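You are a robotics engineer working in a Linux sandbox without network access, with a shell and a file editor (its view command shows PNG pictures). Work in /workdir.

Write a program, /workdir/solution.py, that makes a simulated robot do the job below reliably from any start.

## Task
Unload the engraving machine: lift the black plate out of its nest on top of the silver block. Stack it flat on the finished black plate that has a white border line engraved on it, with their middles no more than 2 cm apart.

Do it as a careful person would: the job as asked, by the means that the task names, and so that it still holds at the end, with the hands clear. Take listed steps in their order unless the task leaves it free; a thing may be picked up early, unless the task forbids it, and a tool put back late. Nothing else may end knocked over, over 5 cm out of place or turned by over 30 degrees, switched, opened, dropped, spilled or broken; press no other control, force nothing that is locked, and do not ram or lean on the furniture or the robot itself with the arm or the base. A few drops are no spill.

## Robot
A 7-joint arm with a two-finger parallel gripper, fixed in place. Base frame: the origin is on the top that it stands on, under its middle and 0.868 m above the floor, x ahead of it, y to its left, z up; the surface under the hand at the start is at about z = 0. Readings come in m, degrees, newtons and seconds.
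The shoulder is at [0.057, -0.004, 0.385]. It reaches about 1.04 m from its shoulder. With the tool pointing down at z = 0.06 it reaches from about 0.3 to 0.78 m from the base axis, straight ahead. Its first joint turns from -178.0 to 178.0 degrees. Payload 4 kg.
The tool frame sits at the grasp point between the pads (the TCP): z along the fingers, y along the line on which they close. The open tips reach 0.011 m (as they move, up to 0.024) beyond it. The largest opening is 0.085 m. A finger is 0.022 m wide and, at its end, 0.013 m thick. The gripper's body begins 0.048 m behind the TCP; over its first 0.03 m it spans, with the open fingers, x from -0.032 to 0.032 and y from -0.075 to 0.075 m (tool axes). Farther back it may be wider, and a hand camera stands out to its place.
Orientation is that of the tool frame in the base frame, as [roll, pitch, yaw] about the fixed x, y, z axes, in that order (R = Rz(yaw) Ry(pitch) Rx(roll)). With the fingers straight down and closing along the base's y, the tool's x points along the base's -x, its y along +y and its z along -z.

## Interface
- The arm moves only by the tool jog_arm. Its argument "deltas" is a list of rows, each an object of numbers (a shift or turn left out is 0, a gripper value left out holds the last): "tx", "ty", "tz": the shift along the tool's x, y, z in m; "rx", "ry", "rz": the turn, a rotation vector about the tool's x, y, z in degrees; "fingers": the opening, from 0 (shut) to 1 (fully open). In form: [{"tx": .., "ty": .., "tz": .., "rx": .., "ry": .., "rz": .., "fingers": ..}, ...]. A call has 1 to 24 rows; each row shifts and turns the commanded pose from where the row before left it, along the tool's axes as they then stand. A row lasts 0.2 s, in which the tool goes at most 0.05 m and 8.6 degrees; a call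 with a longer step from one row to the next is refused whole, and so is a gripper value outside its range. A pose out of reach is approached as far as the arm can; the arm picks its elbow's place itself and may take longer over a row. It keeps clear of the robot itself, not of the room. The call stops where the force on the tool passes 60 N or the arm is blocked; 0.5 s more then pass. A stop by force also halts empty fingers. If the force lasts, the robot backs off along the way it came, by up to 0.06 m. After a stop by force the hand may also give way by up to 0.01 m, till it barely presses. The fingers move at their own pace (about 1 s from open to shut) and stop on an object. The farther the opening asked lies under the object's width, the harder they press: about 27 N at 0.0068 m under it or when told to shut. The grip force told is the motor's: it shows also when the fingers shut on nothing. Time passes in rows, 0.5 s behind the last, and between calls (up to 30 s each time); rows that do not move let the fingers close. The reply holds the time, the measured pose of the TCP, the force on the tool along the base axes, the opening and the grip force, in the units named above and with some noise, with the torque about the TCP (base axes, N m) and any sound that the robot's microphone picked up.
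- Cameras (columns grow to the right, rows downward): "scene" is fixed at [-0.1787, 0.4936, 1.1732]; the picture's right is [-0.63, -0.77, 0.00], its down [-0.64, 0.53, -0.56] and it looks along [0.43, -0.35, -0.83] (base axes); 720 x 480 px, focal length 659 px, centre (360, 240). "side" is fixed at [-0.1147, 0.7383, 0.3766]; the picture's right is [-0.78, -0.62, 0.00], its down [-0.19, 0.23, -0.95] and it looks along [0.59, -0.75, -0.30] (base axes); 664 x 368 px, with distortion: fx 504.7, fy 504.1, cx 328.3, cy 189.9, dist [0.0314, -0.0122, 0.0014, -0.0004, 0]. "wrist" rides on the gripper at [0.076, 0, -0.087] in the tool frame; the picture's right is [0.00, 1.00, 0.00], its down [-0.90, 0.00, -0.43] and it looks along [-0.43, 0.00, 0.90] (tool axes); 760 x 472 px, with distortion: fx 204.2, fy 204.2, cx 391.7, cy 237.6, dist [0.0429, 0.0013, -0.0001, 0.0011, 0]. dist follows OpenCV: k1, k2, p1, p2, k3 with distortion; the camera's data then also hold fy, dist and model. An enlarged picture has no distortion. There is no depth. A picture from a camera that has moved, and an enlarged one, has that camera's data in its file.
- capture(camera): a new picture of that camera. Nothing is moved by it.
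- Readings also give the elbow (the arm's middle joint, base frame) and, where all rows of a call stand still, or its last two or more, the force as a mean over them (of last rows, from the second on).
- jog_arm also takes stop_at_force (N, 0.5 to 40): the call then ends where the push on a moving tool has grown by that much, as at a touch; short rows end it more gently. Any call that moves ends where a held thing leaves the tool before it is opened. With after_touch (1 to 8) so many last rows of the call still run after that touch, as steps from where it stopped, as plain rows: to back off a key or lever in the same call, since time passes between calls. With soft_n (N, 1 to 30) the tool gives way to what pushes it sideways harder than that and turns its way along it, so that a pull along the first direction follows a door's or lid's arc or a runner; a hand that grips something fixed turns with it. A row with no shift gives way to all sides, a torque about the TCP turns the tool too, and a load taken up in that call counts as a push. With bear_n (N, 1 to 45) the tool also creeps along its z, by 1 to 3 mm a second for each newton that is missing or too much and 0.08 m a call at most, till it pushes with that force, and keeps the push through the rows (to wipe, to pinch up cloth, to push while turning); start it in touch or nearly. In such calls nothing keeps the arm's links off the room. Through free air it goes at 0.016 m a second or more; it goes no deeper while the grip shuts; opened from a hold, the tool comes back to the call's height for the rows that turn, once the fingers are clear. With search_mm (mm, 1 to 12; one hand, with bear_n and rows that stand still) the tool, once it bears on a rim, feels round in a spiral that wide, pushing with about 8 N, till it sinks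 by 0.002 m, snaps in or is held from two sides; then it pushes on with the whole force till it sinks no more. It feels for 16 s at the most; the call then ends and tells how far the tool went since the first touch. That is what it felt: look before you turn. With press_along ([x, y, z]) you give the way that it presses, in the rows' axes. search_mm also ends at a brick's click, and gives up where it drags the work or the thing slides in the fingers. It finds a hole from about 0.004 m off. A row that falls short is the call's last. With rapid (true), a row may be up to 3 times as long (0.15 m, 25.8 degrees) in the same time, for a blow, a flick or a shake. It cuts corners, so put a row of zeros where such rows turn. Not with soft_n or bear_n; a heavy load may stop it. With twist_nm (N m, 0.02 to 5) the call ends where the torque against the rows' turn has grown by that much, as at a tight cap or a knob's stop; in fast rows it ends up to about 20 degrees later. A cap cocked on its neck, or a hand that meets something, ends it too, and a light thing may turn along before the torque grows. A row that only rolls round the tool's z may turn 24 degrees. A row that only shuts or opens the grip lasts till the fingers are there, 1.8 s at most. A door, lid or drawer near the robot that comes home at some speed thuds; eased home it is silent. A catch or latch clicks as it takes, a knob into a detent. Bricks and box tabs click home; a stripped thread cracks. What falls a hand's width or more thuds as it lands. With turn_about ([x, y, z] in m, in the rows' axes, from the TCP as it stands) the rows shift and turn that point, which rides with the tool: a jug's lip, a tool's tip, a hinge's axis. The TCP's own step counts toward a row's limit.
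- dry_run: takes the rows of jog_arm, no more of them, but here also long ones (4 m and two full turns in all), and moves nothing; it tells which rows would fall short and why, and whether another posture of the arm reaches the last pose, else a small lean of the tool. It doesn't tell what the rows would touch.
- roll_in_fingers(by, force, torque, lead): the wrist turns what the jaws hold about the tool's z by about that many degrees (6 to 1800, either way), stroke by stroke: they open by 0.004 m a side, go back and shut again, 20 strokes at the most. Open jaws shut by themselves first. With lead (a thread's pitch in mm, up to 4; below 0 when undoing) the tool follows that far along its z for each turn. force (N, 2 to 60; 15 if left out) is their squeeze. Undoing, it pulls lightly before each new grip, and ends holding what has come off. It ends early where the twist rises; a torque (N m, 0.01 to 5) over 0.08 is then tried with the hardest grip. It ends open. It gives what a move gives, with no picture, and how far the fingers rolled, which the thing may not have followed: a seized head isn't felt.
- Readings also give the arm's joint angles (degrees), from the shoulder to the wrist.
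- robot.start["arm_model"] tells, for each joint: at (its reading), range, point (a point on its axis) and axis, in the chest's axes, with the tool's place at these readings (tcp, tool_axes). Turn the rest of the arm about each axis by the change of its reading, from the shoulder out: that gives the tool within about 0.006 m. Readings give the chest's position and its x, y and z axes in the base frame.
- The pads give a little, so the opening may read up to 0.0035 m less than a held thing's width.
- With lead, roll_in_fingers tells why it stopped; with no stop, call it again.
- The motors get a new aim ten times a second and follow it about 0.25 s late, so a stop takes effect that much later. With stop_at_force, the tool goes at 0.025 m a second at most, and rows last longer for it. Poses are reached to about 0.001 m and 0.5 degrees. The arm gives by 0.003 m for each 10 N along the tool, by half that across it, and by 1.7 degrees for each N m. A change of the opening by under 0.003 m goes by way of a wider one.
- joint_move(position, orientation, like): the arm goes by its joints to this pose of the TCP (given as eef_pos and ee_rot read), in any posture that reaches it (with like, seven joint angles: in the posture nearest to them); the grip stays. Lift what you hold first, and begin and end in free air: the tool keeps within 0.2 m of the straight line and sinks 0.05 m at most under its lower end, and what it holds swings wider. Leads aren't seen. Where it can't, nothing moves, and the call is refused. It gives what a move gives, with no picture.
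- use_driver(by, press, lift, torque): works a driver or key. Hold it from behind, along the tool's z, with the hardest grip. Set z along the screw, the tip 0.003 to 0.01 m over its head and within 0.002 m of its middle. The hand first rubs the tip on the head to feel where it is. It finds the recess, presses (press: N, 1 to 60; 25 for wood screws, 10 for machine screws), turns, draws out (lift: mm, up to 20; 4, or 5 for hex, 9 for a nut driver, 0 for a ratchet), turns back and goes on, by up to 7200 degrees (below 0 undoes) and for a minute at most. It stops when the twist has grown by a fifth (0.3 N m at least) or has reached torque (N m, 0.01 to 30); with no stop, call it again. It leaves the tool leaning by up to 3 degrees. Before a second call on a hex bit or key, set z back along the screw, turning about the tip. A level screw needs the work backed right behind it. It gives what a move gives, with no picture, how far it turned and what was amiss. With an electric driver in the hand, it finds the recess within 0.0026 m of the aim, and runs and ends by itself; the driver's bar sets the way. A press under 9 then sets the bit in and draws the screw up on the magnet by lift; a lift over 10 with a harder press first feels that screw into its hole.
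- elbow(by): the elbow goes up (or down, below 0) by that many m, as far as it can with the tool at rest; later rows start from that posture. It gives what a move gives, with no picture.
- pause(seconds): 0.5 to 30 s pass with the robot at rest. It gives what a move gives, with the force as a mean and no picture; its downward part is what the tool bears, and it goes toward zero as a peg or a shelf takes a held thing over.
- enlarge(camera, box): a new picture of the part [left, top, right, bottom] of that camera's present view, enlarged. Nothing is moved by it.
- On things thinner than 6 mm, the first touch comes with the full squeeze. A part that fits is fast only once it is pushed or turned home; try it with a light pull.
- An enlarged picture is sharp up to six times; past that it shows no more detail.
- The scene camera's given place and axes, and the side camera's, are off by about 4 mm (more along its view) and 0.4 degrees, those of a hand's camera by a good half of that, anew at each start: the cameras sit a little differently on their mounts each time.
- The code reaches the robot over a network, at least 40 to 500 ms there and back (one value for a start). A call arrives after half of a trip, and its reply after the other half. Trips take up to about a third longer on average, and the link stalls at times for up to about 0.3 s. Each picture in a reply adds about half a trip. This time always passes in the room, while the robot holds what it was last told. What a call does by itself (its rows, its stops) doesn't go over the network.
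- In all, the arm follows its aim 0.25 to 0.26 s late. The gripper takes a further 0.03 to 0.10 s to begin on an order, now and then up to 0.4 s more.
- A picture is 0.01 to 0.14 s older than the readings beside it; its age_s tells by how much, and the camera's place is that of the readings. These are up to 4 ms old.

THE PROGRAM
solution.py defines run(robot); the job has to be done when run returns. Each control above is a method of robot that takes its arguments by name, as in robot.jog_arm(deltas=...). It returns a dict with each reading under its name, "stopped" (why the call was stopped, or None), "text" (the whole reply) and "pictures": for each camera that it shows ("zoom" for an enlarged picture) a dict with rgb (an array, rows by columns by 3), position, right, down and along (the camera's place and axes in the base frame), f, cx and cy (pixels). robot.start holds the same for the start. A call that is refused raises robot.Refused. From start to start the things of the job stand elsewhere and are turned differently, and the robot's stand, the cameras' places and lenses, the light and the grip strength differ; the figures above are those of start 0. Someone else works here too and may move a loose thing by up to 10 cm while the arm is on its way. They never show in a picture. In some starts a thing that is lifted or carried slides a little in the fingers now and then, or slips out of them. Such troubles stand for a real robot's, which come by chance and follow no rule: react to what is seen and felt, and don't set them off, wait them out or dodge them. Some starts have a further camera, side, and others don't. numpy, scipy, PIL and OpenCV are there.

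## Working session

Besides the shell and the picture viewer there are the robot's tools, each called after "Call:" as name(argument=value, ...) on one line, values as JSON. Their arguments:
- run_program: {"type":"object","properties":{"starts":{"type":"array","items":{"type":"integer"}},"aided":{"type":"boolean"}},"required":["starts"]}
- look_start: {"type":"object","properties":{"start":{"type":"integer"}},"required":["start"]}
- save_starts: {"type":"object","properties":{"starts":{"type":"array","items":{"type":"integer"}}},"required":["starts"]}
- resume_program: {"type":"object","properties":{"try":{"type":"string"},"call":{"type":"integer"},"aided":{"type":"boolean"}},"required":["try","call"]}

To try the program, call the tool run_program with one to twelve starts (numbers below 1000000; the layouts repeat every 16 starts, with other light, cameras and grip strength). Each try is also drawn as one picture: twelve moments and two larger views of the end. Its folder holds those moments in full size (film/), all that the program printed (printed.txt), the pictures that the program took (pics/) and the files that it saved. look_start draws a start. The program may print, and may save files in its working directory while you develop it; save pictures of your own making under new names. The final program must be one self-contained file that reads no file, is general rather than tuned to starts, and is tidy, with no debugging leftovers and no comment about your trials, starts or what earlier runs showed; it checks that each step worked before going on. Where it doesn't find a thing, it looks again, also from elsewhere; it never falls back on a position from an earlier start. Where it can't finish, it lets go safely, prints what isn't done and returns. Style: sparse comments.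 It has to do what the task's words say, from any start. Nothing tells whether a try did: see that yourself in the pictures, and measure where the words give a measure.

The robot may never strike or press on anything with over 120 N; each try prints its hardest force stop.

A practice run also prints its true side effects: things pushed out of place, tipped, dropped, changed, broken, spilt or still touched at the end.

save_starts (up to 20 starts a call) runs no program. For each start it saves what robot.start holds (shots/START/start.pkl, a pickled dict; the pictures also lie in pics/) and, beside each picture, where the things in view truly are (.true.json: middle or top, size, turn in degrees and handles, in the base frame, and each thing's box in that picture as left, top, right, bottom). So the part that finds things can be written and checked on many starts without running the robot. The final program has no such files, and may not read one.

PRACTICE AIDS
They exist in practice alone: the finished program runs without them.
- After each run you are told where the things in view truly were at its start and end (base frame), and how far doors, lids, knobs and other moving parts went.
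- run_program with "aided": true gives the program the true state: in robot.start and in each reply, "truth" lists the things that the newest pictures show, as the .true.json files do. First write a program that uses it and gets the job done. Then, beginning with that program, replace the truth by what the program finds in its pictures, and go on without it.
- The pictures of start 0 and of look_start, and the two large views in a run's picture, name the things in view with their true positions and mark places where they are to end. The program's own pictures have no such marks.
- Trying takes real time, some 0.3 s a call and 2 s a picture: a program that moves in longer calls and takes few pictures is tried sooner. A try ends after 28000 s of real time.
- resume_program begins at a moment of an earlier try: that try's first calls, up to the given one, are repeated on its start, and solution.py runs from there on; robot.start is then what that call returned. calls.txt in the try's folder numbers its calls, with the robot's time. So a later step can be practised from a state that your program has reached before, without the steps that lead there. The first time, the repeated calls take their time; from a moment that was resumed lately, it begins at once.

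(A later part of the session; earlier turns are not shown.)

```bash
cd /workdir; cat src/plan.py
```

```text
class Arm:
    """The arm's kinematics, for many postures at once."""

    def __init__(self, start):
        model = start['arm_model']
        self.at = np.radians(model['at'])
        self.low, self.high = np.radians(model['range']).T
        self.points = np.array(model['point']) + start['chest position']
        self.axes = np.array(model['axis']) / np.linalg.norm(model['axis'], axis=1, keepdims=True)
        self.tcp, self.rot = tool_pose(start)
        self.upper = np.linalg.norm(self.points[3] - self.points[1])
        self.fore = np.linalg.norm(self.points[5] - self.points[3])
        self.hand = np.linalg.norm(self.tcp - self.points[5])

    def forward(self, q):
        """The joints' places and axes, and the tool's place and axes."""
        R, t = np.tile(np.eye(3), (len(q), 1, 1)), np.zeros((len(q), 3))
        points, axes = [], []
        for j in range(7):
            points.append(R @ self.points[j] + t)
            axes.append(R @ self.axes[j])
            R = R @ turned(np.outer(q[:, j] - self.at[j], self.axes[j]))
            t = points[-1] - R @ self.points[j]
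        return np.stack(points, 1), np.stack(axes, 1), R @ self.tcp + t, R @ self.rot

    def postures(self, p, R, rolls):
        """One posture at a tool pose for each roll of the upper arm, and whether it reaches."""
        d = p - self.hand * R[:, 2] - self.points[1]
        span = np.clip(np.linalg.norm(d), 0.2, self.upper + self.fore - 0.002)
        bend = np.arccos((span ** 2 - self.upper ** 2 - self.fore ** 2) / (2 * self.upper * self.fore))
        off = np.arcsin(self.fore * np.sin(bend) / span)
        q = np.zeros((len(rolls), 7))
        q[:, 0] = np.arctan2(d[1], d[0]) + off * np.sin(rolls)
        q[:, 1] = np.arctan2(np.hypot(d[0], d[1]), d[2]) - off * np.cos(rolls)
        q[:, 2], q[:, 3], q[:, 4], q[:, 5] = rolls, bend, -0.8 * rolls, 1.0
        for _ in range(25):
            points, axes, at, rot = self.forward(q)
            miss = np.c_[p - at, 0.3 * Rot.from_matrix(R @ rot.transpose(0, 2, 1)).as_rotvec()]
            J = np.concatenate([np.cross(axes, at[:, None] - points), 0.3 * axes], 2)
            J[:, 2] = 0
            step = (J @ np.linalg.solve(J.transpose(0, 2, 1) @ J + 1e-4 * np.eye(6), miss[..., None]))[..., 0]
            q += step / np.maximum(1, np.abs(step).max(1, keepdims=True) / 0.5)
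            flip = q[:, 5] < 0
            q[flip, 4:] = q[flip, 4:] * [1, -1, 1] + [np.pi, 0, np.pi]
            q = (q + np.pi) % (2 * np.pi) - np.pi
        return q, (np.abs(miss).max(1) < 5e-4) & (q > self.low + 0.05).all(1) & (q < self.high - 0.05).all(1)


class Machine:
    """The machine's shape about its nest, in axes that point into it, to its left and up."""

    BOXES = np.array([
        [[-0.32, -0.36, 0.446], [-0.28, 0.6, 2.0]],       # raised door
        [[-0.367, -0.22, 0.49], [-0.3, 0.035, 0.51]],     # its handle
        [[-0.33, -0.358, 0.0], [0.7, -0.322, 2.0]],       # post and side wall
        [[-0.28, -0.33, 0.22], [-0.235, -0.235, 0.365]],  # mirror
        [[0.09, -0.02, 0.15], [0.5, 0.32, 1.0]],          # spindle head
        [[-0.65, 0.22, 0.0], [-0.4, 0.45, 0.38]],         # pendant
        [[0.01, -1.2, 0.0], [0.3, -0.36, 2.0]]])          # control panel
    DOORWAY = -0.35

    def __init__(self, plate):
        self.nest = plate.middle
        long = plate.axes[:, 0] * np.sign(plate.axes[:2, 0] @ self.nest[:2])
        self.axes = turned(np.arctan2(long[1], long[0]) * UP)
        self.inward, self.left = self.axes.T[:2]

    def local(self, p):
        return (p - self.nest * [1, 1, 0]) @ self.axes

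    def place(self, inward, left, up):
        return self.nest * [1, 1, 0] + self.axes @ [inward, left, up]

    def surrounds(self, p):
        return self.local(p)[0] > self.DOORWAY + 0.02


def box_distance(points, boxes):
    d = np.maximum(boxes[:, 0] - points[..., None, :], points[..., None, :] - boxes[:, 1])
    return np.linalg.norm(np.maximum(d, 0), axis=-1) + np.minimum(d.max(-1), 0)


def poses_between(a, b, stride=0.07):
    """Evenly spaced tool poses after the first one, up to the second."""
    ends = Rot.from_matrix([a[1], b[1]])
    n = max(1, int(np.ceil(max(np.linalg.norm(b[0] - a[0]) / stride, (ends[0].inv() * ends[1]).magnitude() / 0.2))))
    shares = np.linspace(0, 1, n + 1)[1:]
    return [(a[0] + s * (b[0] - a[0]), R) for s, R in zip(shares, Slerp([0, 1], ends)(shares).as_matrix())]


class Planner:
    """Chooses postures that keep the links off the machine and off the robot's own stand."""

    HAND = np.array([[0.076, 0, -0.087, 0.028], [0.06, 0.025, -0.165, 0.03], [0.06, -0.025, -0.165, 0.03],
                     [0, 0.05, -0.06, 0.028], [0, -0.05, -0.06, 0.028], [-0.05, 0, -0.125, 0.03],
                     [0, 0.048, -0.01, 0.016], [0, -0.048, -0.01, 0.016]])
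    STAND = np.array([[[-0.11, -0.165, 0.0], [0.125, 0.2, 0.095]], [[-0.1, 0.08, 0.8], [0.0, 0.25, 0.95]]])
    MAST = np.array([-0.06, 0.165])
    ROLLS = np.radians(np.arange(-20, 116, 5))

    def __init__(self, arm, machine):
        self.arm, self.machine = arm, machine
        # In the machine the elbow keeps one roll: the least that leaves room all the way from doorway to nest.
        room = np.full(len(self.ROLLS), 0.04)
        for inward in np.linspace(machine.DOORWAY, 0, 8):
            q, ok = arm.postures(machine.place(inward, 0, machine.nest[2] + 0.06), leaning(machine.axes), self.ROLLS)
            room = np.minimum(room, np.where(ok, self.gaps(q)[:, :-1].min(1), -1))
        self.inner_roll = self.ROLLS[(room - 0.02 * self.ROLLS).argmax()]

    def gaps(self, q):
        """Free distance round each posture, one column for each obstacle; the last is the bench."""
        joints, axes, tcp, rot = self.arm.forward(q)
        links = [(joints[:, 1], joints[:, 3], 0.055, 0.055, 9), (joints[:, 3], joints[:, 5], 0.052, 0.045, 8),
                 (joints[:, 5], tcp - 0.075 * rot[:, :, 2], 0.045, 0.045, 7)]
        balls = [(a + s * (b - a), ra + s * (rb - ra)) for a, b, ra, rb, n in links for s in np.linspace(0, 1, n)]
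        balls += [(joints[:, j] + s * axes[:, j], r) for j, s, r in
                  [(3, 0.03, 0.052), (3, -0.03, 0.052), (5, 0.025, 0.042), (5, -0.025, 0.042)]]
        balls += [(tcp + rot @ part[:3], part[3]) for part in self.HAND]
        centres, radii = np.stack([c for c, _ in balls], 1), np.array([r for _, r in balls])
        column = centres - self.arm.points[0]
        column[..., 2] = np.maximum(centres[..., 2] - self.arm.points[1, 2], 0)
        column = np.linalg.norm(column, axis=-1) - 0.05
        column[:, :9] = 1
        mast = np.linalg.norm(centres[..., :2] - self.MAST, axis=-1) - 0.028
        d = np.concatenate([box_distance(self.machine.local(centres), self.machine.BOXES), box_distance(centres, self.STAND),
                            np.stack([column, mast, centres[..., 2] - 0.06], -1)], -1)
        return (d - radii[:, None]).min(1)

    @staticmethod
    def crowding(gaps):
        return (np.maximum(0.08 - gaps, 0) ** 3).sum(-1) / 0.04 ** 3

    def effort(self, before, after):
        """The cost of a joint move for all pairs of postures, by its length and by how far the tool strays halfway."""
        step = after[:, None] - before
        halfway = self.arm.forward((before + step / 2).reshape(-1, 7))[2].reshape(len(after), -1, 3)
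        stray = np.linalg.norm(halfway - (self.arm.forward(before)[2] + self.arm.forward(after)[2][:, None]) / 2, axis=2)
        allowed = (stray < 0.03) & (np.abs(step[..., 2]) < 0.55) & (np.abs(step).max(2) < 2.5)
        return np.where(allowed, 2 * (step ** 2).sum(2) + (stray / 0.015) ** 2, np.inf)

    def along(self, poses, now=None):
        """Postures for a row of tool poses, with the elbow swung smoothly to where there is most room."""
        trail, total = [], np.zeros(1)
        before = None if now is None else now[None]
        for p, R in poses:
            q, ok = self.arm.postures(p, R, self.ROLLS)
            gaps = self.gaps(q)[:, :-1]
            cost = self.crowding(gaps) + 3 * np.maximum(0.5 - q[:, 5], 0)
            if self.machine.local(p)[0] > self.machine.DOORWAY / 2:
                cost += 300 * (self.ROLLS - self.inner_roll) ** 2
            options = total + (np.zeros((len(q), 1)) if before is None else self.effort(before, q))
            trail.append((q, options.argmin(1)))
            total, before = options.min(1) + np.where(ok & (gaps.min(1) > 0.01), cost, np.inf), q
        if not np.isfinite(total.min()):
            raise NoRoom('the arm has no room to get there')
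        k, path = total.argmin(), []
        for q, parent in reversed(trail):
            path.append(q[k])
            k = parent[k]
        return path[::-1]

    def between(self, a, b):
        """A joint path between far-apart postures, bent away from obstacles like an elastic band."""
        share = np.linspace(0, 1, 7)[1:, None]
        at_ends = self.gaps(np.array([a, b])).min(0)

        def sample(corners):
            nodes = np.concatenate([np.tile(a, (len(corners), 1, 1)), corners, np.tile(b, (len(corners), 1, 1))], 1)
            legs = np.diff(nodes, axis=1)
            q = np.concatenate([nodes[:, :1] + 0.04 * legs[:, :1],
                                (nodes[:, :-1, None] + share * legs[:, :, None]).reshape(len(corners), -1, 7)], 1)
            gaps = self.gaps(q.reshape(-1, 7)).reshape(*q.shape[:2], -1)
            return q, gaps, self.crowding(gaps).mean(1) + 0.2 * (legs ** 2).sum((1, 2))

        def slope(x):
            cost = sample(np.vstack([x, x + 1e-4 * np.eye(len(x))]).reshape(len(x) + 1, -1, 7))[2]
            return cost[0], (cost[1:] - cost[0]) / 1e-4

        straight = np.linspace(a, b, 7)[1:-1]
        tucked = straight.copy()
        tucked[:4, 1:6] = [-0.1, 0.3, 2.4, 0, 0.9]
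        bounds = np.tile(np.c_[self.arm.low + 0.06, self.arm.high - 0.06], (len(straight), 1))
        paths = []
        for guess in straight, tucked, (straight + tucked) / 2:
            corners = minimize(slope, guess.ravel(), jac=True, method='L-BFGS-B', bounds=bounds, options={'maxiter': 60}).x
            q, gaps, _ = sample(corners.reshape(1, -1, 7))
            paths.append(((gaps[0] - np.minimum(at_ends - 0.002, 0.02)).min(), q[0, 6::6]))
            if paths[-1][0] > 0:
                break
        spare, path = max(paths, key=lambda option: option[0])
        if spare > -0.008:
            return path
        raise NoRoom('the arm has no free way to the front of the machine')
```

```bash
cd /workdir; cat src/job.py; cat src/devlog.py; cat build.sh short.sh
```

```text
class Hand:
    """The robot's moves, each checked for an unexpected stop and for the loss of the load."""

    def __init__(self, robot):
        self.robot, self.now = robot, robot.start
        self.loaded = False

    def pose(self):
        return tool_pose(self.now)

    def posture(self):
        return np.radians(self.now['joint angles'])

    def spans_plate(self):
        return abs(self.now['gripper_width'] - WIDTH) < 0.005

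    def check(self, reply, may_stop=False):
        self.now = reply
        if self.loaded and not self.spans_plate():
            self.now = self.robot.pause(seconds=0.5)
            self.loaded = self.spans_plate()
            raise Mishap('the plate slipped in the fingers')
        if reply['stopped'] and not may_stop:
            raise Mishap(reply['stopped'])

    def rows(self, position, rotation, stride):
        p, R = self.pose()
        turn = np.zeros(3) if rotation is None else Rot.from_matrix(R.T @ rotation).as_rotvec()
        n = int(np.clip(np.ceil(max(np.linalg.norm(position - p) / stride, np.linalg.norm(turn) / 0.06)), 1, 24))
        steps = [np.r_[(position - p) @ R @ turned(turn * k / n), np.degrees(turn)] / n for k in range(n)]
        return [dict(zip(('tx', 'ty', 'tz', 'rx', 'ry', 'rz'), step.tolist())) for step in steps]

    def jog(self, position, rotation=None, stride=0.01, **options):
        self.check(self.robot.jog_arm(deltas=self.rows(position, rotation, stride), **options))

    def shift(self, by, **options):
        self.jog(self.pose()[0] + by, **options)

    def touch(self, by, force=2.5):
        """Creeps that far at most, and tells whether it met something."""
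        rows = self.rows(self.pose()[0] + by, None, 0.0008)
        self.check(self.robot.jog_arm(deltas=rows, stop_at_force=force), may_stop=True)
        return bool(self.now['stopped'])

    def fingers(self, opening):
        self.loaded = False
        self.check(self.robot.jog_arm(deltas=[{'fingers': opening}]), may_stop=True)

    def swing(self, posture, position, rotation):
        angles = Rot.from_matrix(rotation).as_euler('xyz', degrees=True)
        self.check(self.robot.joint_move(position=position.tolist(), orientation=angles.tolist(),
                                         like=np.degrees(posture).tolist()))


class Job:
    def __init__(self, robot):
        self.robot, self.hand, self.eyes, self.arm = robot, Hand(robot), Eyes(robot), Arm(robot.start)
        self.machine = self.planner = None
        self.finished = None  # the finished plate, as last seen
        self.in_hand = None   # the blank plate, in the tool's frame
        self.deep_grip = False

    def do(self):
        self.set_machine(self.find_nest())
        self.finished = self.eyes.find(FinishedPlate, ['wrist'] + self.eyes.fixed, self.bench(), 0.3)
        self.come_to_front()
        self.finished = self.finished or self.search_bench()
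        expected = self.machine.nest
        for attempt in range(10):
            try:
                if not self.hand.loaded:
                    plate = self.find_blank(expected)
                    if self.is_stacked(plate):
                        return
                    if attempt == 0 and apart(plate.middle, self.machine.nest) < 0.06:
                        self.set_machine(plate)
                    self.pick(plate)
                self.deliver()
            except (Mishap, self.robot.Refused) as mishap:
                print(f'Trying again: {mishap}')
            expected = self.hand.pose()[0]
        raise DeadEnd('too many steps went wrong')

    def set_machine(self, plate):
        self.machine = Machine(plate)
        self.planner = Planner(self.arm, self.machine)

    def bench(self):
        return self.machine.place(-0.5, -0.1, TRAY_HEIGHT)

    def travel(self, position, rotation):
        """Goes there in a straight line, after rising to its height if need be."""
        p, R = self.hand.pose()
        if position[2] > p[2] + 0.015:
            self.hand.shift((position[2] - p[2]) * UP)
        poses = poses_between(self.hand.pose(), (position, rotation))
        for posture, pose in zip(self.planner.along(poses, self.hand.posture()), poses):
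            self.hand.swing(posture, *pose)

    def come_to_front(self):
        front = self.machine.place(-0.42, -0.08, 0.15), leaning(self.machine.axes)
        onward = poses_between(front, (self.machine.nest + 0.05 * UP, front[1]))
        path = self.planner.between(self.hand.posture(), self.planner.along([front] + onward)[0])
        for posture, position, rotation in zip(path, *self.arm.forward(path)[2:]):
            self.hand.swing(posture, position, rotation)

    def face(self, point, back=0.125):
        """Puts the hand where its camera sees a plate at this point whole, beyond the fingers."""
        position = point - back * self.machine.inward
        position[2] = max(point[2] + 0.06, 0.08)
        if np.linalg.norm(position - self.hand.pose()[0]) > 0.025:
            with suppress(NoRoom):
                self.travel(position, leaning(self.machine.axes))

    def find_nest(self):
        plate = None
        for draw_in in 0, 0.05, 0.05, 0.05:
            if draw_in:
                # The arm may hide the nest. Toward its own column is the one way known to be free.
                outward = (self.hand.pose()[0] - self.arm.points[0]) * [1, 1, 0]
                span = np.linalg.norm(outward)
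                self.hand.fingers(0.0)
                self.hand.shift(-np.clip(span - 0.29, 0, draw_in) * outward / span - 0.02 * UP, stop_at_force=8)
            seen = self.eyes.find(Plate, self.eyes.fixed + ['wrist'], np.array([0.6, 0, NEST_HEIGHT]), 0.45, steepest=4)
            plate = best([plate, seen])
            if sure(plate):
                break
        if not plate:
            raise DeadEnd('no plate is to be seen in the nest')
        return plate

    def search_bench(self):
        for left in 0, 0.15, -0.08:
            self.face(self.bench() + left * self.machine.left + 0.06 * UP, back=0.2)
            plate = self.eyes.find(FinishedPlate, ['wrist'] + self.eyes.fixed, self.bench(), 0.35)
            if plate:
                return plate
        raise DeadEnd('the finished plate is not to be seen')

    def find_blank(self, expected):
        """Looks at the nest, the stack and the bench between them, first where the plate is expected."""
        self.hand.fingers(1.0)
        places = [self.machine.nest, self.finished.middle + THICKNESS * UP, self.machine.place(-0.38, -0.03, THICKNESS)]
        places.sort(key=lambda place: apart(place, expected) - 0.15 * self.machine.surrounds(place))
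        for back, cameras in (0.125, ['wrist']), (0.19, ['wrist'] + self.eyes.fixed):
            for place in places:
                self.face(place, back)
                plate = self.eyes.find(Plate, cameras, place, 0.15)
                if not sure(plate) and self.machine.surrounds(place):
                    plate = best([plate, self.eyes.find(FallenPlate, ['wrist'], self.machine.place(-0.04, 0, 0), 0.15)])
                if plate:
                    self.face(plate.middle)
                    plate = self.eyes.confirm('wrist', self.eyes.view('wrist'), plate)
                if plate:
                    return plate
        raise DeadEnd('the blank plate is not to be seen anywhere within reach')

    def is_stacked(self, plate):
        if self.machine.surrounds(plate.middle):
            return False
        self.finished = self.eyes.find(FinishedPlate, ['wrist'], self.finished.middle, 0.14) or self.finished
        rise = plate.middle[2] - self.finished.middle[2]
        return apart(plate.middle, self.finished.middle) < 0.015 and plate.tilt() < 3 and abs(rise - THICKNESS) < 0.004

    def pick(self, plate):
        axes = plate.facing(self.machine.inward)
        slope, normal = np.arcsin(axes[2, 0]), axes[:, 2]
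        rotation = leaning(axes, np.clip(LEAN + slope, LEAN, 1.5 * LEAN) - slope)
        if slope > 0.35:
            # It leans on the block, and has room behind its upper end only.
            spot, depth = plate.middle + 0.038 * axes[:, 0], 0.013
            self.travel(spot + 0.05 * normal, rotation)
        else:
            # The pads touch it ahead of the TCP, so this grips it at its point of balance.
            spot, depth = self.feel_face(plate.middle - 0.005 * axes[:, 0], normal, rotation), THICKNESS - 0.001
            ends = self.machine.local(plate.points(np.array([[FACE[0], 0, 0], [-FACE[0], 0, 0]])))
            if np.abs(ends[:, 1]).max() < 0.009 and plate.middle[2] > self.machine.nest[2] - 0.006:
                # Only the nest is narrow enough to let the fingers down past the plate's underside.
                spot, depth = spot - self.machine.local(spot)[1] * self.machine.left, 0.0195
                rotation = leaning(self.machine.axes)
        self.deep_grip = depth > THICKNESS
        grip = spot + (lowest_tip(rotation, normal, GRIPPING) - depth) * normal
        self.hand.jog(grip + 0.003 * normal, rotation, stride=0.004, stop_at_force=5)
        self.hand.jog(grip, rotation, stop_at_force=5)
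        self.hand.fingers(GRIPPING)
        if not self.hand.spans_plate():
            raise Mishap('the fingers did not close on the plate')
        self.hand.loaded = True
        self.note_in_hand(plate.middle, axes)
        self.lift()

    def feel_face(self, spot, normal, rotation):
        """The spot as moved on to the plate's face, which the half-shut fingers find better than the camera."""
        tips = lowest_tip(rotation, normal, FEELING)
        self.hand.fingers(FEELING)
        self.travel(spot + (tips + 0.03) * normal, rotation)
        self.hand.jog(spot + (tips + 0.01) * normal, rotation, stride=0.005, stop_at_force=4)
        if not self.hand.touch(-0.019 * normal):
            raise Mishap('the fingers did not meet the plate')
        spot = spot + ((self.hand.pose()[0] - spot) @ normal - tips) * normal
        self.hand.shift(0.006 * normal)
        self.hand.fingers(1.0)
        return spot

    def lift(self):
        self.hand.check(self.robot.jog_arm(deltas=self.hand.rows(self.hand.pose()[0] + 0.02 * UP, None, 0.005), stop_at_force=15), may_stop=True)
        caught = self.hand.now['stopped']
        expected, seen = self.carried(), self.eyes.gripped(self.carried())
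        if caught or seen and expected.middle[2] - seen.middle[2] > 0.012:
            self.put_down()
            raise Mishap('the plate did not come up with the fingers')

    def note_in_hand(self, middle, axes):
        """The pads have centred the plate and turned its long sides parallel to them."""
        p, R = self.hand.pose()
        long = axes[:, 0] @ R * [1, 0, 1]
        long /= np.linalg.norm(long)
        self.in_hand = Plate((middle - p) @ R * [1, 0, 1], np.c_[long, [0, -1, 0], np.cross(long, [0, -1, 0])])

    def carried(self):
        p, R = self.hand.pose()
        return Plate(p + R @ self.in_hand.middle, R @ self.in_hand.axes)

    def pose_for(self, middle, axes):
        """The tool pose that brings the carried plate there, with the fingertips no lower than its underside would be."""
        rotation = axes @ self.in_hand.axes.T
        position = middle - rotation @ self.in_hand.middle
        position[2] = max(position[2], middle[2] - THICKNESS + lowest_tip(rotation, UP, GRIPPING))
        return position, rotation

    def deliver(self):
        if self.machine.surrounds(self.hand.pose()[0]) and not self.deep_grip:
            # A shallow grip is too weak for crossing the machine's open well; the nest allows a deep one.
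            self.place(self.machine.nest, self.machine.axes)
        else:
            self.leave_machine()
            self.look_at_finished()
            self.place(self.finished.middle + THICKNESS * UP, self.finished.facing(self.machine.inward))

    def leave_machine(self):
        if self.machine.surrounds(self.hand.pose()[0]):
            too_low = 0.035 - self.carried().points(Plate.OUTLINE[0])[:, 2].min()
            if too_low > 0:
                self.hand.shift(too_low * UP)
            self.hand.jog(self.machine.place(self.machine.DOORWAY, 0, self.hand.pose()[0][2]), stride=0.028)

    def look_at_finished(self):
        """Measures the finished plate anew, from beside it, where the carried plate does not hide it."""
        for back, left in (0.045, 0.115), (0.045, 0.115), (0.06, 0), (0.14, 0.12), (0.045, 0.115):
            with suppress(NoRoom):
                self.travel(*self.pose_for(self.finished.middle + self.machine.axes @ [-back, left, 0.04], self.machine.axes))
            seen = self.eyes.find(FinishedPlate, ['wrist'], self.finished.middle, 0.14)
            self.finished = seen or self.eyes.find(FinishedPlate, self.eyes.fixed, self.bench(), 0.3) or self.finished
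            if seen and seen.likeness() > 0.7:
                return
        raise DeadEnd('the finished plate is no longer to be seen')

    def place(self, middle, axes):
        self.travel(*self.pose_for(middle + 0.028 * UP, axes))
        seen = self.eyes.gripped(self.carried())
        if seen:
            p, R = self.hand.pose()
            self.in_hand = Plate((seen.middle - p) @ R, R.T @ seen.axes)
        position, rotation = self.pose_for(middle, axes)
        self.hand.jog(position + 0.012 * UP, rotation, stride=0.005, stop_at_force=5)
        self.hand.jog(position + 0.01 * UP, rotation)
        self.put_down()

    def put_down(self):
        """Lowers the hand till it or the plate touches, and only then opens it."""
        while not self.hand.touch(-0.019 * UP):
            if self.hand.pose()[0][2] < 0.01:
                raise Mishap('there is nothing under the plate')
        self.hand.shift(0.001 * UP)
        self.hand.fingers(1.0)
        self.hand.shift(0.04 * UP)

    def let_go(self):
        """Leaves a carried plate in the nest or on the bench."""
        if self.hand.loaded:
            if apart(self.carried().middle, self.machine.nest) > 0.02:
                self.leave_machine()
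            self.put_down()


def run(robot):
    job = Job(robot)
    try:
        job.do()
        print('Done: the plate lies on the finished plate.')
    except (DeadEnd, Mishap, robot.Refused) as reason:
        print(f'Not done: the plate is not stacked on the finished plate, because {reason}.')
        try:
            job.let_go()
        except (Mishap, robot.Refused) as mishap:
            print(f'It could not be put down either: {mishap}.')


# ---- development logging
np.set_printoptions(precision=4, suppress=True, linewidth=200)
_M=np.array([[1,-1,0],[1,1,0],[0,0,2**.5]])/2**.5
_log=open('log.txt','w'); _S={}
def _p(*a): _log.write(' '.join(map(str,a))+'\n'); _log.flush()
def _loc(p): return ((_M@(p-_S['o']))*1000).round(1)
def _truth(r):
    for t in r.get('truth',[]):
        if 'plate' in t['name']:
            k=(t['centre'],t['yaw'],t['tilt'])
            if 'o' not in _S and t['name']=='black plate': _S['o']=np.array(t['centre'])*[1,1,0]
            if 'o' in _S and _S.get(t['name'])!=k: _S[t['name']]=k; _p('      TRUE',t['name'],_loc(np.array(t['centre'])),t['yaw'],t['tilt'])
def _desc(p): return 'None' if p is None else f"{_loc(p.middle)} y{np.degrees(np.arctan2(p.axes[1,0],p.axes[0,0]))%180:.1f} t{p.tilt():.1f} o{p.outline_seen:.2f} l{p.line_seen:.2f} s{p.smooth:.2f}"
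_check=Hand.check
def _c(self,r,may_stop=False):
    import sys
    f=sys._getframe(1); names=[]
    while f and len(names)<3:
        if f.f_code.co_name not in ('_c','shift'): names.append(f.f_code.co_name)
        f=f.f_back
    g=_S['job'].planner.gaps(np.radians(r['joint angles'])[None])[0,:-1] if _S['job'].planner else np.ones(1)
    _p(r['time'],'<'.join(names),_loc(np.array(r['eef_pos'])),'j',np.array(r['joint angles'])[[2,4,5,6]].round().astype(int),f'gap{g.min()*1000:.0f}@{g.argmin()}','F',(_M@r['contact_force']).round(1),'w',r['gripper_width'],r['grasp_force'],(r['stopped'] or '')[:60],r.get('sound',''))
    _truth(r); return _check(self,r,may_stop)
Hand.check=_c
_fit=Plate.fitted
def _f(self,view):
    import sys
    p=_fit(self,view)
    if sys._getframe(1).f_code.co_name=='confirm': _p('   fit',type(p).__name__[:3],_desc(p))
    return p
Plate.fitted=_f
_view=Eyes.view
def _v(self,c): _p('  view',c); return _view(self,c)
Eyes.view=_v
_gr=Eyes.gripped
def _g(self,guess):
    p=_gr(self,guess); _p('   gripped',_desc(p),'guess',_loc(guess.middle)); return p
Eyes.gripped=_g
_init=Job.__init__
def _i(self,robot):
    _init(self,robot); _S['job']=self; _truth(robot.start); _S.setdefault('o',np.zeros(3)); _truth(robot.start)
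Job.__init__=_i
cd /workdir; cat src/head.py src/see.py src/plan.py src/job.py "$@" > solution.py; python -m py_compile solution.py
# compact log: drops travel steps and weak fits
grep -v "swing<\|  view\| o0\.[0-4]" $1/log.txt | sed 's/<do//; s/<deliver//; s/stopped in row \([0-9]*\): \(.\{14\}\).*/STOP\1 \2/; s/j \[[^]]*\]//' | tr -s ' ' | cut -c1-130
```

```bash
cd /workdir; ls runs | tail -20; sh short.sh runs/016_start14 | head -90
```

```text
007_start13
007_start14
007_start15
007_start4
007_start6
007_start7
012_start11
012_start19
012_start23
013_start19
014_start0
014_start1
014_start10
014_start14
014_start16
014_start28
014_start40
014_start72
015_start14
016_start14
model [33.06, 24.92, -6.73, 99.59, 3.42, 55.68, 138.91] [92.6, 92.6, 79.1, 104.7, -63.0, 44.6, -48.8] [0.4024, 0.2677, -0.1044] [[
 TRUE black plate [ 0. 0. 45.] -132.0 140
 TRUE engraved plate [-258.8 -158.4 8. ] -135.0 0
59.6 fingers<find_blank [-350.8 1.9 79.3] gap38@10 F [ 0.3 -0.3 -0.7] w 0.0851 0.1 
 TRUE black plate [-285.2 2.1 10. ] -130.0 174
61.0 jog<travel<face [-351.1 0.8 113.8] gap37@10 F [-0.4 -0.7 -0.1] w 0.0851 0.0 
 fit Pla [98.5 -2. 46.1] y48.5 t13.6 o0.50 l0.02 s1.00
 fit Pla [-16.8 145.1 67.3] y135.7 t1.4 o0.60 l0.05 s0.92
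 fit Pla [-20.4 142.9 69.9] y135.0 t0.2 o0.57 l0.04 s0.92
 fit Pla [-276.6 2.6 4.3] y139.9 t5.6 o0.97 l0.00 s1.00
 fit Pla [-281.8 0.4 5. ] y139.9 t6.6 o0.87 l0.00 s1.00
88.7 fingers<feel_face<pick [-401.7 3. 79.9] gap78@10 F [-0.5 -0.4 0.8] w 0.0341 0.1 
 TRUE black plate [-354.5 4.9 4. ] -130.0 180
93.7 jog<feel_face<pick [-291.4 0.3 37.5] gap98@10 F [ 0. -0.1 -1.2] w 0.0341 0.1 
96.8 touch<feel_face<pick [-290.3 0.4 29.5] gap98@10 F [ 0.6 -0.6 0.1] w 0.0341 0.7 STOP12 the force on t
97.7 jog<feel_face<pick [-291.2 -0.2 35.9] gap97@10 F [ 0.7 -0.8 -0.7] w 0.0341 0.0 
99.2 fingers<feel_face<pick [-290.6 0.5 35.5] gap98@10 F [ 0.3 -0. -0.3] w 0.0853 0.1 
100.5 jog<pick [-289.4 1.3 23.7] gap98@10 F [ 0. -0.1 -0.2] w 0.0853 0.0 
101.3 jog<pick [-288.7 -0.5 22.2] gap98@10 F [-0.2 -0.1 0.2] w 0.0853 0.1 
102.8 fingers<pick [-290.6 -3.4 27.8] gap99@10 F [-7.6 -6.4 14.7] w 0.049 5.6 
104.8 fingers<find_blank [-290.4 -3.5 28. ] gap99@10 F [-0.1 -0.1 -0.7] w 0.0849 0.1 
106.7 jog<travel<face [-288.7 -2.2 73. ] gap97@10 F [ 0.6 -1.4 0. ] w 0.0849 0.0 
 fit Pla [-349.1 5.2 -2.1] y140.0 t0.1 o0.94 l0.00 s1.00
 fit Pla [-350.7 3.7 -2.1] y140.0 t0.5 o0.92 l0.00 s1.00
117.4 fingers<feel_face<pick [-474.1 4.7 79.8] gap86@10 F [-0.1 0.1 0.2] w 0.0336 0.1 
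121.6 jog<feel_face<pick [-357.3 3.3 31.9] gap99@10 F [-0.4 -0.4 -0.2] w 0.0336 0.0 
123.2 touch<feel_face<pick [-356.9 3.9 29. ] gap99@10 F [ 0.5 -0.2 -1. ] w 0.0336 0.1 STOP5 the force on t
 TRUE black plate [-355.2 4.2 4. ] -130.0 180
124.2 jog<feel_face<pick [-355.4 3.6 36.3] gap99@10 F [-0.4 0.1 -0.4] w 0.0336 0.1 
 TRUE black plate [-353.1 3.5 10. ] -130.0 180
125.7 fingers<feel_face<pick [-356.3 3.4 36. ] gap100@10 F [-0.8 -0.6 0.1] w 0.0851 0.0 
 TRUE black plate [-360.2 -7.8 4. ] -132.0 180
127.1 jog<pick [-355.9 2.9 23.2] gap99@10 F [-0.7 0.1 -0.7] w 0.0851 0.0 
128.0 jog<pick [-356. 3.3 21.4] gap99@10 F [-0.6 0.3 -0.6] w 0.0851 0.2 
129.5 fingers<pick [-356. 3.2 21.5] gap99@10 F [-0.6 -0.1 0.7] w 0.0599 45.0 
 TRUE black plate [-360.2 2.1 4. ] -129.0 180
130.9 lift<pick [-354.9 5.2 41.7] gap100@10 F [-0.4 0.4 0.8] w 0.0564 1.2 
 TRUE black plate [-357.4 3.5 4. ] -130.0 180
 gripped [-353.9 3.1 -1.9] y140.0 t2.9 o0.57 l0.02 s1.00 guess [-349.6 5.7 18.1]
132.8 touch<put_down<lift [-355.1 5.2 41.3] gap100@10 F [0.6 0.1 0.3] w 0.0469 0.1 STOP1 the held thing
135.4 fingers<find_blank [-355.1 5.2 41.3] gap100@10 F [-0.8 0.3 -0.7] w 0.0853 0.0 
136.9 jog<travel<face [-355.4 4.3 81.3] gap101@10 F [-0.9 -0.8 -0.9] w 0.0853 0.1 
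 fit Pla [-351.5 4.6 -2.1] y140.2 t0.1 o0.94 l0.00 s1.00
 fit Pla [-352.9 2.7 -2.2] y140.2 t0.6 o0.93 l0.00 s1.00
146.4 fingers<feel_face<pick [-476.6 4.5 79.6] gap91@10 F [ 0.1 0.1 -0.2] w 0.0339 0.0 
150.7 jog<feel_face<pick [-358.3 2. 31.6] gap99@10 F [-0.2 -0.6 0.6] w 0.0339 0.0 
152.6 touch<feel_face<pick [-359.1 2.4 29. ] gap99@10 F [ 0.1 0.2 -0.3] w 0.0336 0.0 STOP6 the force on t
 TRUE black plate [-357.4 2.1 4. ] -130.0 180
153.4 jog<feel_face<pick [-358.2 3. 35.5] gap99@10 F [-0.1 -0.1 -0.7] w 0.0336 0.1 
 TRUE black plate [-356.6 2.8 10. ] -130.0 180
154.9 fingers<feel_face<pick [-358.7 3. 36.6] gap99@10 F [-0.2 -0.5 -0.6] w 0.0849 0.1 
 TRUE black plate [-367.3 13.4 4. ] -128.0 180
156.6 jog<pick [-358.6 2.5 22.3] gap99@10 F [ 0.4 -0.4 0.6] w 0.0849 0.0 
157.4 jog<pick [-357.5 2.1 21.6] gap98@10 F [ 0.7 -0.8 -0.5] w 0.0849 0.0 
158.9 fingers<pick [-357.6 1.9 21.7] gap98@10 F [ 0.6 0.1 -0.1] w 0.0604 44.8 
 TRUE black plate [-365.8 2.1 4. ] -132.0 180
160.4 lift<pick [-357. 0.6 40.4] gap98@10 F [-0.6 -0.1 -0.8] w 0.0604 44.7 
 TRUE black plate [-365.1 -0. 22. ] -132.0 180
 gripped None guess [-352.3 1. 16.5]
163.1 jog<travel<look_at_finished [-356.7 1.2 72.8] gap99@10 F [ 0.6 -0.1 -1. ] w 0.0604 44.4 
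 TRUE black plate [-364.4 0.7 55. ] -132.0 180
 TRUE black plate [-425.9 -8.5 55. ] -134.0 180
 TRUE black plate [-486. -19.1 55. ] -135.0 180
 TRUE black plate [-546.9 -29. 54. ] -135.0 175
 TRUE black plate [-607. -39.6 53. ] -136.0 176
 fit Fin [-551.4 -156.9 9.9] y135.0 t0.1 o1.00 l1.00 s1.00
 TRUE black plate [-586.5 -98.3 52. ] -136.0 176
 TRUE black plate [-563.8 -156.3 49. ] -136.0 175
175.3 jog<place [-535. -158.1 62.4] gap58@10 F [-0.7 0.1 0.1] w 0.06 44.4 
 TRUE black plate [-549.7 -159.1 48. ] -131.0 162
176.2 jog<place [-534.6 -156.9 61. ] gap58@10 F [ 0.4 0.3 -0.9] w 0.06 45.7 
 TRUE black plate [-549. -158.4 46. ] -131.0 162
180.6 touch<put_down<place [-534.3 -157.1 47.7] gap56@10 F [-0.1 0.7 0.6] w 0.06 44.9 STOP19 the force on t
 TRUE black plate [-549. -158.4 33. ] -131.0 162
181.5 jog<put_down<place [-534.9 -156.9 49.1] gap59@10 F [ 0.9 -0.4 -0.7] w 0.06 44.8 
 TRUE black plate [-549.7 -157.7 34. ] -132.0 162
182.7 fingers<put_down<place [-535. -156.7 49.1] gap59@10 F [-0.1 0. -0.6] w 0.0854 0.0 
 TRUE black plate [-551.8 -158.4 15. ] -131.0 180
184.2 jog<put_down<place [-535.2 -158.2 87.9] gap63@10 F [-0.1 0. 0.1] w 0.0854 0.0 
185.1 fingers<find_blank [-535.2 -158.1 87.8] gap63@10 F [0.1 0.4 0.1] w 0.0854 0.0 
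 fit Pla [-548.1 -159.5 9.1] y138.7 t1.0 o0.93 l0.00 s1.00
 fit Pla [-548. -159.5 9. ] y138.7 t1.0 o0.94 l0.00 s1.00
 fit Fin [-581.5 -158.4 63.4] y138.7 t0.4 o0.66 l0.54 s0.93
 fit Fin [-581.5 -158.4 63.4] y138.7 t0.4 o0.67 l0.51 s0.92
195.5 fingers<feel_face<pick [-676.3 -157.1 80. ] gap33@10 F [-0.5 0.5 -0.7] w 0.0336 0.1 
200.3 jog<feel_face<pick [-552.4 -160.4 43.5] gap8@10 F [-0.1 0.6 0.5] w 0.0336 0.0 
202.3 touch<feel_face<pick [-553.1 -160. 39.6] gap2@10 F [-0.3 0.6 -0.2] w 0.0336 0.0 STOP7 the force on t
 TRUE black plate [-551.8 -159.8 14. ] -132.0 180
203.1 jog<feel_face<pick [-553.1 -160.1 46.5] gap2@10 F [-0.2 0.1 -1.2] w 0.0333 0.0 
 TRUE black plate [-551.8 -159.8 21. ] -132.0 180
```

```bash
cd /workdir; awk 'NR>=4 && NR<=60' runs/016_start14/log.txt | grep -v " o0\.[0-6]" | cut -c1-150 | head -50; grep -n "gap[0-9]@\|gap-" runs/016_start14/log.txt | head -5 | cut -c1-160; sed -n '/^184.2/,/^203.1/p' runs/016_start14/log.txt | grep -v "fit\|view\|TRUE" | cut -c1-130
```

```text
59.6 fingers<find_blank<do [-350.8    1.9   79.3] j [ 79 -63  45 -48] gap38@10 F [ 0.3 -0.3 -0.7] w 0.0851 0.1  
      TRUE black plate [-285.2    2.1   10. ] -130.0 174
61.0 jog<travel<face [-351.1    0.8  113.8] j [ 82 -61  47 -46] gap37@10 F [-0.4 -0.7 -0.1] w 0.0851 0.0  
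62.4 swing<travel<face [-294.5    1.   113.9] j [ 79 -63  40 -40] gap58@10 F [ 0.1 -0.5 -0.4] w 0.0851 0.2  
63.7 swing<travel<face [-237.3    0.8  114.8] j [ 77 -66  35 -32] gap79@10 F [ 0.4 -0.5  0. ] w 0.0851 0.1  
65.0 swing<travel<face [-181.4    0.6  114.8] j [ 78 -72  34 -23] gap84@0 F [-1.3  0.8  0.2] w 0.0851 0.0  
66.2 swing<travel<face [-124.6    0.3  114.9] j [ 77 -75  33 -17] gap67@0 F [ 0.4 -0.4  0.4] w 0.0851 0.0  
  view wrist
  view wrist
73.4 swing<travel<face [-188.4   -5.1  108.8] j [ 75 -71  31 -24] gap92@10 F [-0.1 -0.3  0.5] w 0.0851 0.0  
75.0 swing<travel<face [-252.    -9.8  103.4] j [ 69 -58  26 -39] gap78@10 F [-0.5  0.4 -0.4] w 0.0851 0.1  
77.2 swing<travel<face [-315.1  -14.8   97.1] j [ 60 -33  23 -67] gap64@10 F [0.5 0.6 0. ] w 0.0851 0.0  
79.6 swing<travel<face [-378.6  -19.9   91.4] j [ 51  -7  25 -96] gap54@10 F [-0.2 -0.4  0.5] w 0.0851 0.1  
81.5 swing<travel<face [-441.9  -25.1   86.2] j [  41   10   32 -118] gap48@10 F [0.4 0.4 0.4] w 0.0851 0.1  
83.1 swing<travel<face [-505.1  -30.1   80.1] j [  31   19   41 -132] gap45@10 F [0.  0.4 0.7] w 0.0851 0.1  
  view wrist
   fit Pla [-276.6    2.6    4.3] y139.9 t5.6 o0.97 l0.00 s1.00
85.2 swing<travel<face [-453.2  -14.2   80. ] j [  31   24   37 -131] gap61@10 F [ 1.1  0.1 -0.8] w 0.0851 0.1  
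86.4 swing<travel<face [-401.4    3.4   79.9] j [  31   29   34 -130] gap79@10 F [0.  0.7 0.6] w 0.0851 0.1  
  view wrist
   fit Pla [-281.8    0.4    5. ] y139.9 t6.6 o0.87 l0.00 s1.00
88.7 fingers<feel_face<pick [-401.7    3.    79.9] j [  31   29   34 -130] gap78@10 F [-0.5 -0.4  0.8] w 0.0341 0.1  
90.2 swing<travel<feel_face [-346.6    1.7   68.9] j [  32   41   28 -138] gap89@10 F [-0.3 -0.1  0.2] w 0.0341 0.1  
      TRUE black plate [-354.5    4.9    4. ] -130.0 180
92.1 swing<travel<feel_face [-293.1    0.6   58.4] j [  30   61   26 -152] gap99@10 F [-0.4 -0.  -0.1] w 0.0341 0.0  
93.7 jog<feel_face<pick [-291.4    0.3   37.5] j [  31   61   25 -155] gap98@10 F [ 0.  -0.1 -1.2] w 0.0341 0.1  
96.8 touch<feel_face<pick [-290.3    0.4   29.5] j [  31   61   25 -155] gap98@10 F [ 0.6 -0.6  0.1] w 0.0341 0.7 stopped in row 12: the force on the 
97.7 jog<feel_face<pick [-291.2   -0.2   35.9] j [  31   61   25 -155] gap97@10 F [ 0.7 -0.8 -0.7] w 0.0341 0.0  
99.2 fingers<feel_face<pick [-290.6    0.5   35.5] j [  31   61   25 -155] gap98@10 F [ 0.3 -0.  -0.3] w 0.0853 0.1  
100.5 jog<pick<do [-289.4    1.3   23.7] j [  31   61   24 -155] gap98@10 F [ 0.  -0.1 -0.2] w 0.0853 0.0  
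101.3 jog<pick<do [-288.7   -0.5   22.2] j [  32   61   24 -156] gap98@10 F [-0.2 -0.1  0.2] w 0.0853 0.1  
102.8 fingers<pick<do [-290.6   -3.4   27.8] j [  30   60   26 -154] gap99@10 F [-7.6 -6.4 14.7] w 0.049 5.6  
104.8 fingers<find_blank<do [-290.4   -3.5   28. ] j [  30   60   26 -154] gap99@10 F [-0.1 -0.1 -0.7] w 0.0849 0.1  
106.7 jog<travel<face [-288.7   -2.2   73. ] j [  32   61   25 -152] gap97@10 F [ 0.6 -1.4  0. ] w 0.0849 0.0  
108.1 swing<travel<face [-343.4   -9.5   74.5] j [  26   57   31 -151] gap93@10 F [-0.5  0.4 -1. ] w 0.0849 0.0  
109.4 swing<travel<face [-397.3  -16.4   76.4] j [  21   51   38 -150] gap88@10 F [-0.5  0.2  0.1] w 0.0849 0.0  
110.5 swing<travel<face [-451.6  -22.7   78. ] j [  17   45   42 -150] gap80@10 F [-0.8  0.5  0.4] w 0.0849 0.0  
111.8 swing<travel<face [-505.2  -29.8   80. ] j [  12   41   49 -150] gap74@10 F [0. 0. 0.] w 0.0849 0.1  
  view wrist
   fit Pla [-349.1    5.2   -2.1] y140.0 t0.1 o0.94 l0.00 s1.00
113.9 swing<travel<face [-473.7    4.9   79.7] j [  13   42   48 -145] gap86@10 F [-0.6  0.   0. ] w 0.0849 0.1  
  view wrist
   fit Pla [-350.7    3.7   -2.1] y140.0 t0.5 o0.92 l0.00 s1.00
  view wrist
117.4 fingers<feel_face<pick [-474.1    4.7   79.8] j [  13   42   48 -146] gap86@10 F [-0.1  0.1  0.2] w 0.0336 0.1  
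118.8 swing<travel<feel_face [-414.5    4.4   65.5] j [  17   50   39 -148] gap94@10 F [ 0.2  0.8 -0.6] w 0.0336 0.0  
120.1 swing<travel<feel_face [-355.4    3.    51.9] j [  22   59   29 -152] gap99@10 F [0.6 0.3 0.2] w 0.0336 0.1  
121.6 jog<feel_face<pick [-357.3    3.3   31.9] j [  22   61   28 -155] gap99@10 F [-0.4 -0.4 -0.2] w 0.0336 0.0  
123.2 touch<feel_face<pick [-356.9    3.9   29. ] j [  22   61   28 -155] gap99@10 F [ 0.5 -0.2 -1. ] w 0.0336 0.1 stopped in row 5: the force on the 
151:200.3 jog<feel_face<pick [-552.4 -160.4   43.5] j [  21   29   31 -158] gap8@10 F [-0.1  0.6  0.5] w 0.0336 0.0  
152:202.3 touch<feel_face<pick [-553.1 -160.    39.6] j [  23   25   30 -154] gap2@10 F [-0.3  0.6 -0.2] w 0.0336 0.0 stopped in row 7: the force on the tool ch
154:203.1 jog<feel_face<pick [-553.1 -160.1   46.5] j [  23   25   31 -154] gap2@10 F [-0.2  0.1 -1.2] w 0.0333 0.0  
156:204.6 fingers<feel_face<pick [-553.1 -160.1   47. ] j [  23   25   31 -154] gap2@10 F [ 0.1 -0.2 -0.1] w 0.0849 0.1  
158:206.1 jog<pick<do [-552.6 -160.3   34.4] j [  23   25   30 -154] gap2@10 F [ 0.6 -0.1  1.1] w 0.0849 0.0  
184.2 jog<put_down<place [-535.2 -158.2   87.9] j [  19   36   14 -144] gap63@10 F [-0.1  0.   0.1] w 0.0854 0.0  
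185.1 fingers<find_blank<do [-535.2 -158.1   87.8] j [  19   36   14 -144] gap63@10 F [0.1 0.4 0.1] w 0.0854 0.0  
186.9 swing<travel<face [-582.1 -158.    85. ] j [   7   41   31 -162] gap44@7 F [ 0.6 -0.5  0.3] w 0.0854 0.0  
188.7 swing<travel<face [-629.  -157.6   82.6] j [  -3   40   49 -169] gap45@7 F [ 0.8  0.4 -0.2] w 0.0854 0.1  
190.2 swing<travel<face [-676.7 -157.1   79.8] j [  -4   34   63 -169] gap32@10 F [ 0.3  0.3 -0.2] w 0.0854 0.1  
195.5 fingers<feel_face<pick [-676.3 -157.1   80. ] j [  -4   33   63 -168] gap33@10 F [-0.5  0.5 -0.7] w 0.0336 0.1  
197.0 swing<travel<feel_face [-614.7 -158.7   71. ] j [   2   37   52 -169] gap34@10 F [-0.8  0.1 -0.6] w 0.0336 0.0  
198.6 swing<travel<feel_face [-553.1 -160.    63.2] j [  15   38   37 -165] gap22@10 F [ 0.1 -0.4 -0.8] w 0.0336 0.1  
200.3 jog<feel_face<pick [-552.4 -160.4   43.5] j [  21   29   31 -158] gap8@10 F [-0.1  0.6  0.5] w 0.0336 0.0  
202.3 touch<feel_face<pick [-553.1 -160.    39.6] j [  23   25   30 -154] gap2@10 F [-0.3  0.6 -0.2] w 0.0336 0.0 stopped in row 7
203.1 jog<feel_face<pick [-553.1 -160.1   46.5] j [  23   25   31 -154] gap2@10 F [-0.2  0.1 -1.2] w 0.0333 0.0  
```

```bash
cd /workdir; sed -n '/^206.1/,$p' runs/016_start14/log.txt | grep -v "view\| o0\.[0-6]" | cut -c1-130 | head -24; cat runs/016_start14/printed.txt | cut -c1-150 | tail -12; cat tplan3.py | head -50; cat dev.py | head -40
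```

```text
206.1 jog<pick<do [-552.6 -160.3   34.4] j [  23   25   30 -154] gap2@10 F [ 0.6 -0.1  1.1] w 0.0849 0.0  
206.9 jog<pick<do [-554.6 -158.5   31.1] j [  23   25   30 -154] gap3@10 F [1.5 0.4 1.4] w 0.0851 1.5  
      TRUE black plate [-561.7 -144.3   23. ] -127.0 160
208.7 fingers<pick<do [-553.9 -159.9   37.5] j [  24   25   30 -155] gap-2@10 F [-0.8  0.1  1. ] w 0.0504 1.1 stopped in row 1: th
      TRUE black plate [-556.1 -151.3   15. ] -120.0 180
      TRUE engraved plate [-549.7 -157.7    8. ] -136.0 0
210.2 fingers<find_blank<do [-554.  -159.3   37.8] j [  24   25   30 -155] gap-1@10 F [-0.7  0.   0.2] w 0.0849 0.0  
      TRUE black plate [-556.1 -148.5   15. ] -119.0 180
211.8 jog<travel<face [-553.5 -159.4   80.1] j [  25   25   34 -152] gap-2@10 F [-0.  -0.4 -0.3] w 0.0849 0.1  
213.7 swing<travel<face [-615.2 -158.2   79.7] j [   2   37   52 -169] gap33@10 F [-0.4 -0.5  0.7] w 0.0849 0.1  
215.1 swing<travel<face [-676.8 -157.3   80.3] j [  -2   32   62 -167] gap29@10 F [-0.1  0.3 -0.1] w 0.0849 0.2  
   fit Pla [-552.6 -149.7    9.2] y151.4 t0.8 o0.91 l0.00 s1.00
   fit Pla [-552.6 -149.8    9.2] y151.3 t0.8 o0.90 l0.00 s1.00
220.7 fingers<feel_face<pick [-676.8 -156.9   79.8] j [  -2   32   63 -167] gap29@10 F [ 0.4 -0.6  0.3] w 0.0344 0.1  
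222.3 fingers<find_blank<do [-677.2 -156.8   80. ] j [  -2   32   63 -168] gap29@10 F [ 0.6 -0.1 -1.1] w 0.0853 0.1  
   fit Pla [-552.5 -149.7    9.1] y151.3 t0.8 o0.93 l0.00 s1.00
   fit Pla [-552.6 -149.8    9.3] y151.3 t0.9 o0.89 l0.00 s1.00
227.6 fingers<feel_face<pick [-677.2 -156.8   80. ] j [  -2   32   62 -168] gap29@10 F [0.5 0.6 0.8] w 0.0339 0.0  
229.1 fingers<find_blank<do [-677.2 -156.8   80. ] j [  -2   32   62 -168] gap29@10 F [-0.5 -0.5  0.9] w 0.0853 0.0  
   fit Pla [-552.5 -149.7    9.1] y151.4 t0.8 o0.93 l0.00 s1.00
   fit Pla [-552.5 -149.7    9.2] y151.3 t0.8 o0.88 l0.00 s1.00
234.3 fingers<feel_face<pick [-677.2 -156.8   79.9] j [  -2   32   62 -168] gap29@10 F [-0.6  0.1 -0.1] w 0.0339 0.1  
235.8 fingers<find_blank<do [-677.2 -156.8   79.9] j [  -2   32   62 -168] gap29@10 F [-0.6 -0.3 -0.5] w 0.0854 0.1  
   fit Pla [-552.5 -149.8    9.1] y151.3 t0.8 o0.92 l0.00 s1.00
Trying again: the fingers did not close on the plate
Trying again: the plate slipped in the fingers
Trying again: the fingers did not close on the plate
Trying again: the arm has no room to get there
Trying again: the arm has no room to get there
Trying again: the arm has no room to get there
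Trying again: the arm has no room to get there
Trying again: the arm has no room to get there
Trying again: the arm has no room to get there
Not done: the plate is not stacked on the finished plate, because too many steps went wrong.
from dev import *
for i in range(16):
    s=load(i); arm=Arm(s); m=Machine(Plate(origin(i)+[0,0,.056],M.T)); pl=Planner(arm,m); e=np.array(truth(i)['engraved plate']['centre'])+[0,0,.0105]
    out=[]
    for th in 73,50,30:
        axes=m.axes@turned([0,-np.radians(th),0]); slope=np.radians(th); n=axes[:,2]
        mid=m.place(-0.082,-0.005,{73:.015,50:.03,30:.04}[th]); R=leaning(axes,np.clip(LEAN+slope,LEAN,1.5*LEAN)-slope)
        spot=mid+.038*axes[:,0]; grip=spot+(lowest_tip(R,n,GRIPPING)-.013)*n
        ih=Plate((mid-grip)@R,R.T@axes)
        def pf(middle):
            rot=m.axes@ih.axes.T; pos=middle-rot@ih.middle; pos[2]=max(pos[2],middle[2]-THICKNESS+lowest_tip(rot,UP,GRIPPING)); return pos,rot
        up=grip+max(.02,.035-Plate(mid,axes).points(Plate.OUTLINE[0])[:,2].min())*UP
        way=[(m.place(-.205,0,.08),leaning(m.axes)),(spot+.05*n,R),(grip,R),(up,R),(m.place(-.35,0,up[2]),R),pf(e+m.axes@[-.045,.115,.033]),pf(e+.028*UP),pf(e),(e+m.axes@[-.125,0,.062],leaning(m.axes))]
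        q=pl.along([way[0]])[0]; t=''; dev=0
        for k,(a,b) in enumerate(zip(way,way[1:])):
            try:
                path=pl.along(poses_between(a,b),q); Q=np.array([q]+path); T=arm.forward(Q)[2]; dev=max(dev,np.linalg.norm(arm.forward((Q[1:]+Q[:-1])/2)[2]-(T[1:]+T[:-1])/2,axis=1).max()); q=path[-1]; t+=f" {np.degrees(q[2]):.0f}/{pl.gaps(np.array(path))[:,:-1].min()*1000:.0f}" if k in(1,3,4,6) else ''
            except NoRoom: t+=f' NO{k}'; break
        out.append(t+f' d{dev*1000:.0f}')
    print(i,' |'.join(out))
import time,glob
from geo import *
for f in ('head','see','plan','job'): exec(open(f'/workdir/src/{f}.py').read())
def desc(p,c=None):
    yaw=np.degrees(np.arctan2(p.axes[1,0],p.axes[0,0]))%180
    return f"{(M@(p.middle-(c if c is not None else 0))*1000).round(1)} y{yaw:.1f} t{p.tilt():.1f} o{p.outline_seen:.2f} l{p.line_seen:.2f} s{p.smooth:.2f}"
def draw(pic,plates,name):
    im=pic['rgb'][:,:,::-1].copy(); v=View(pic)
    for p in plates:
        for q in v.project(p.points(p.OUTLINE[0])): cv2.circle(im,tuple(int(round(a-.5)) for a in np.clip(q,-99,9999)),1,(0,0,255),-1)
    cv2.imwrite(name,im)
```

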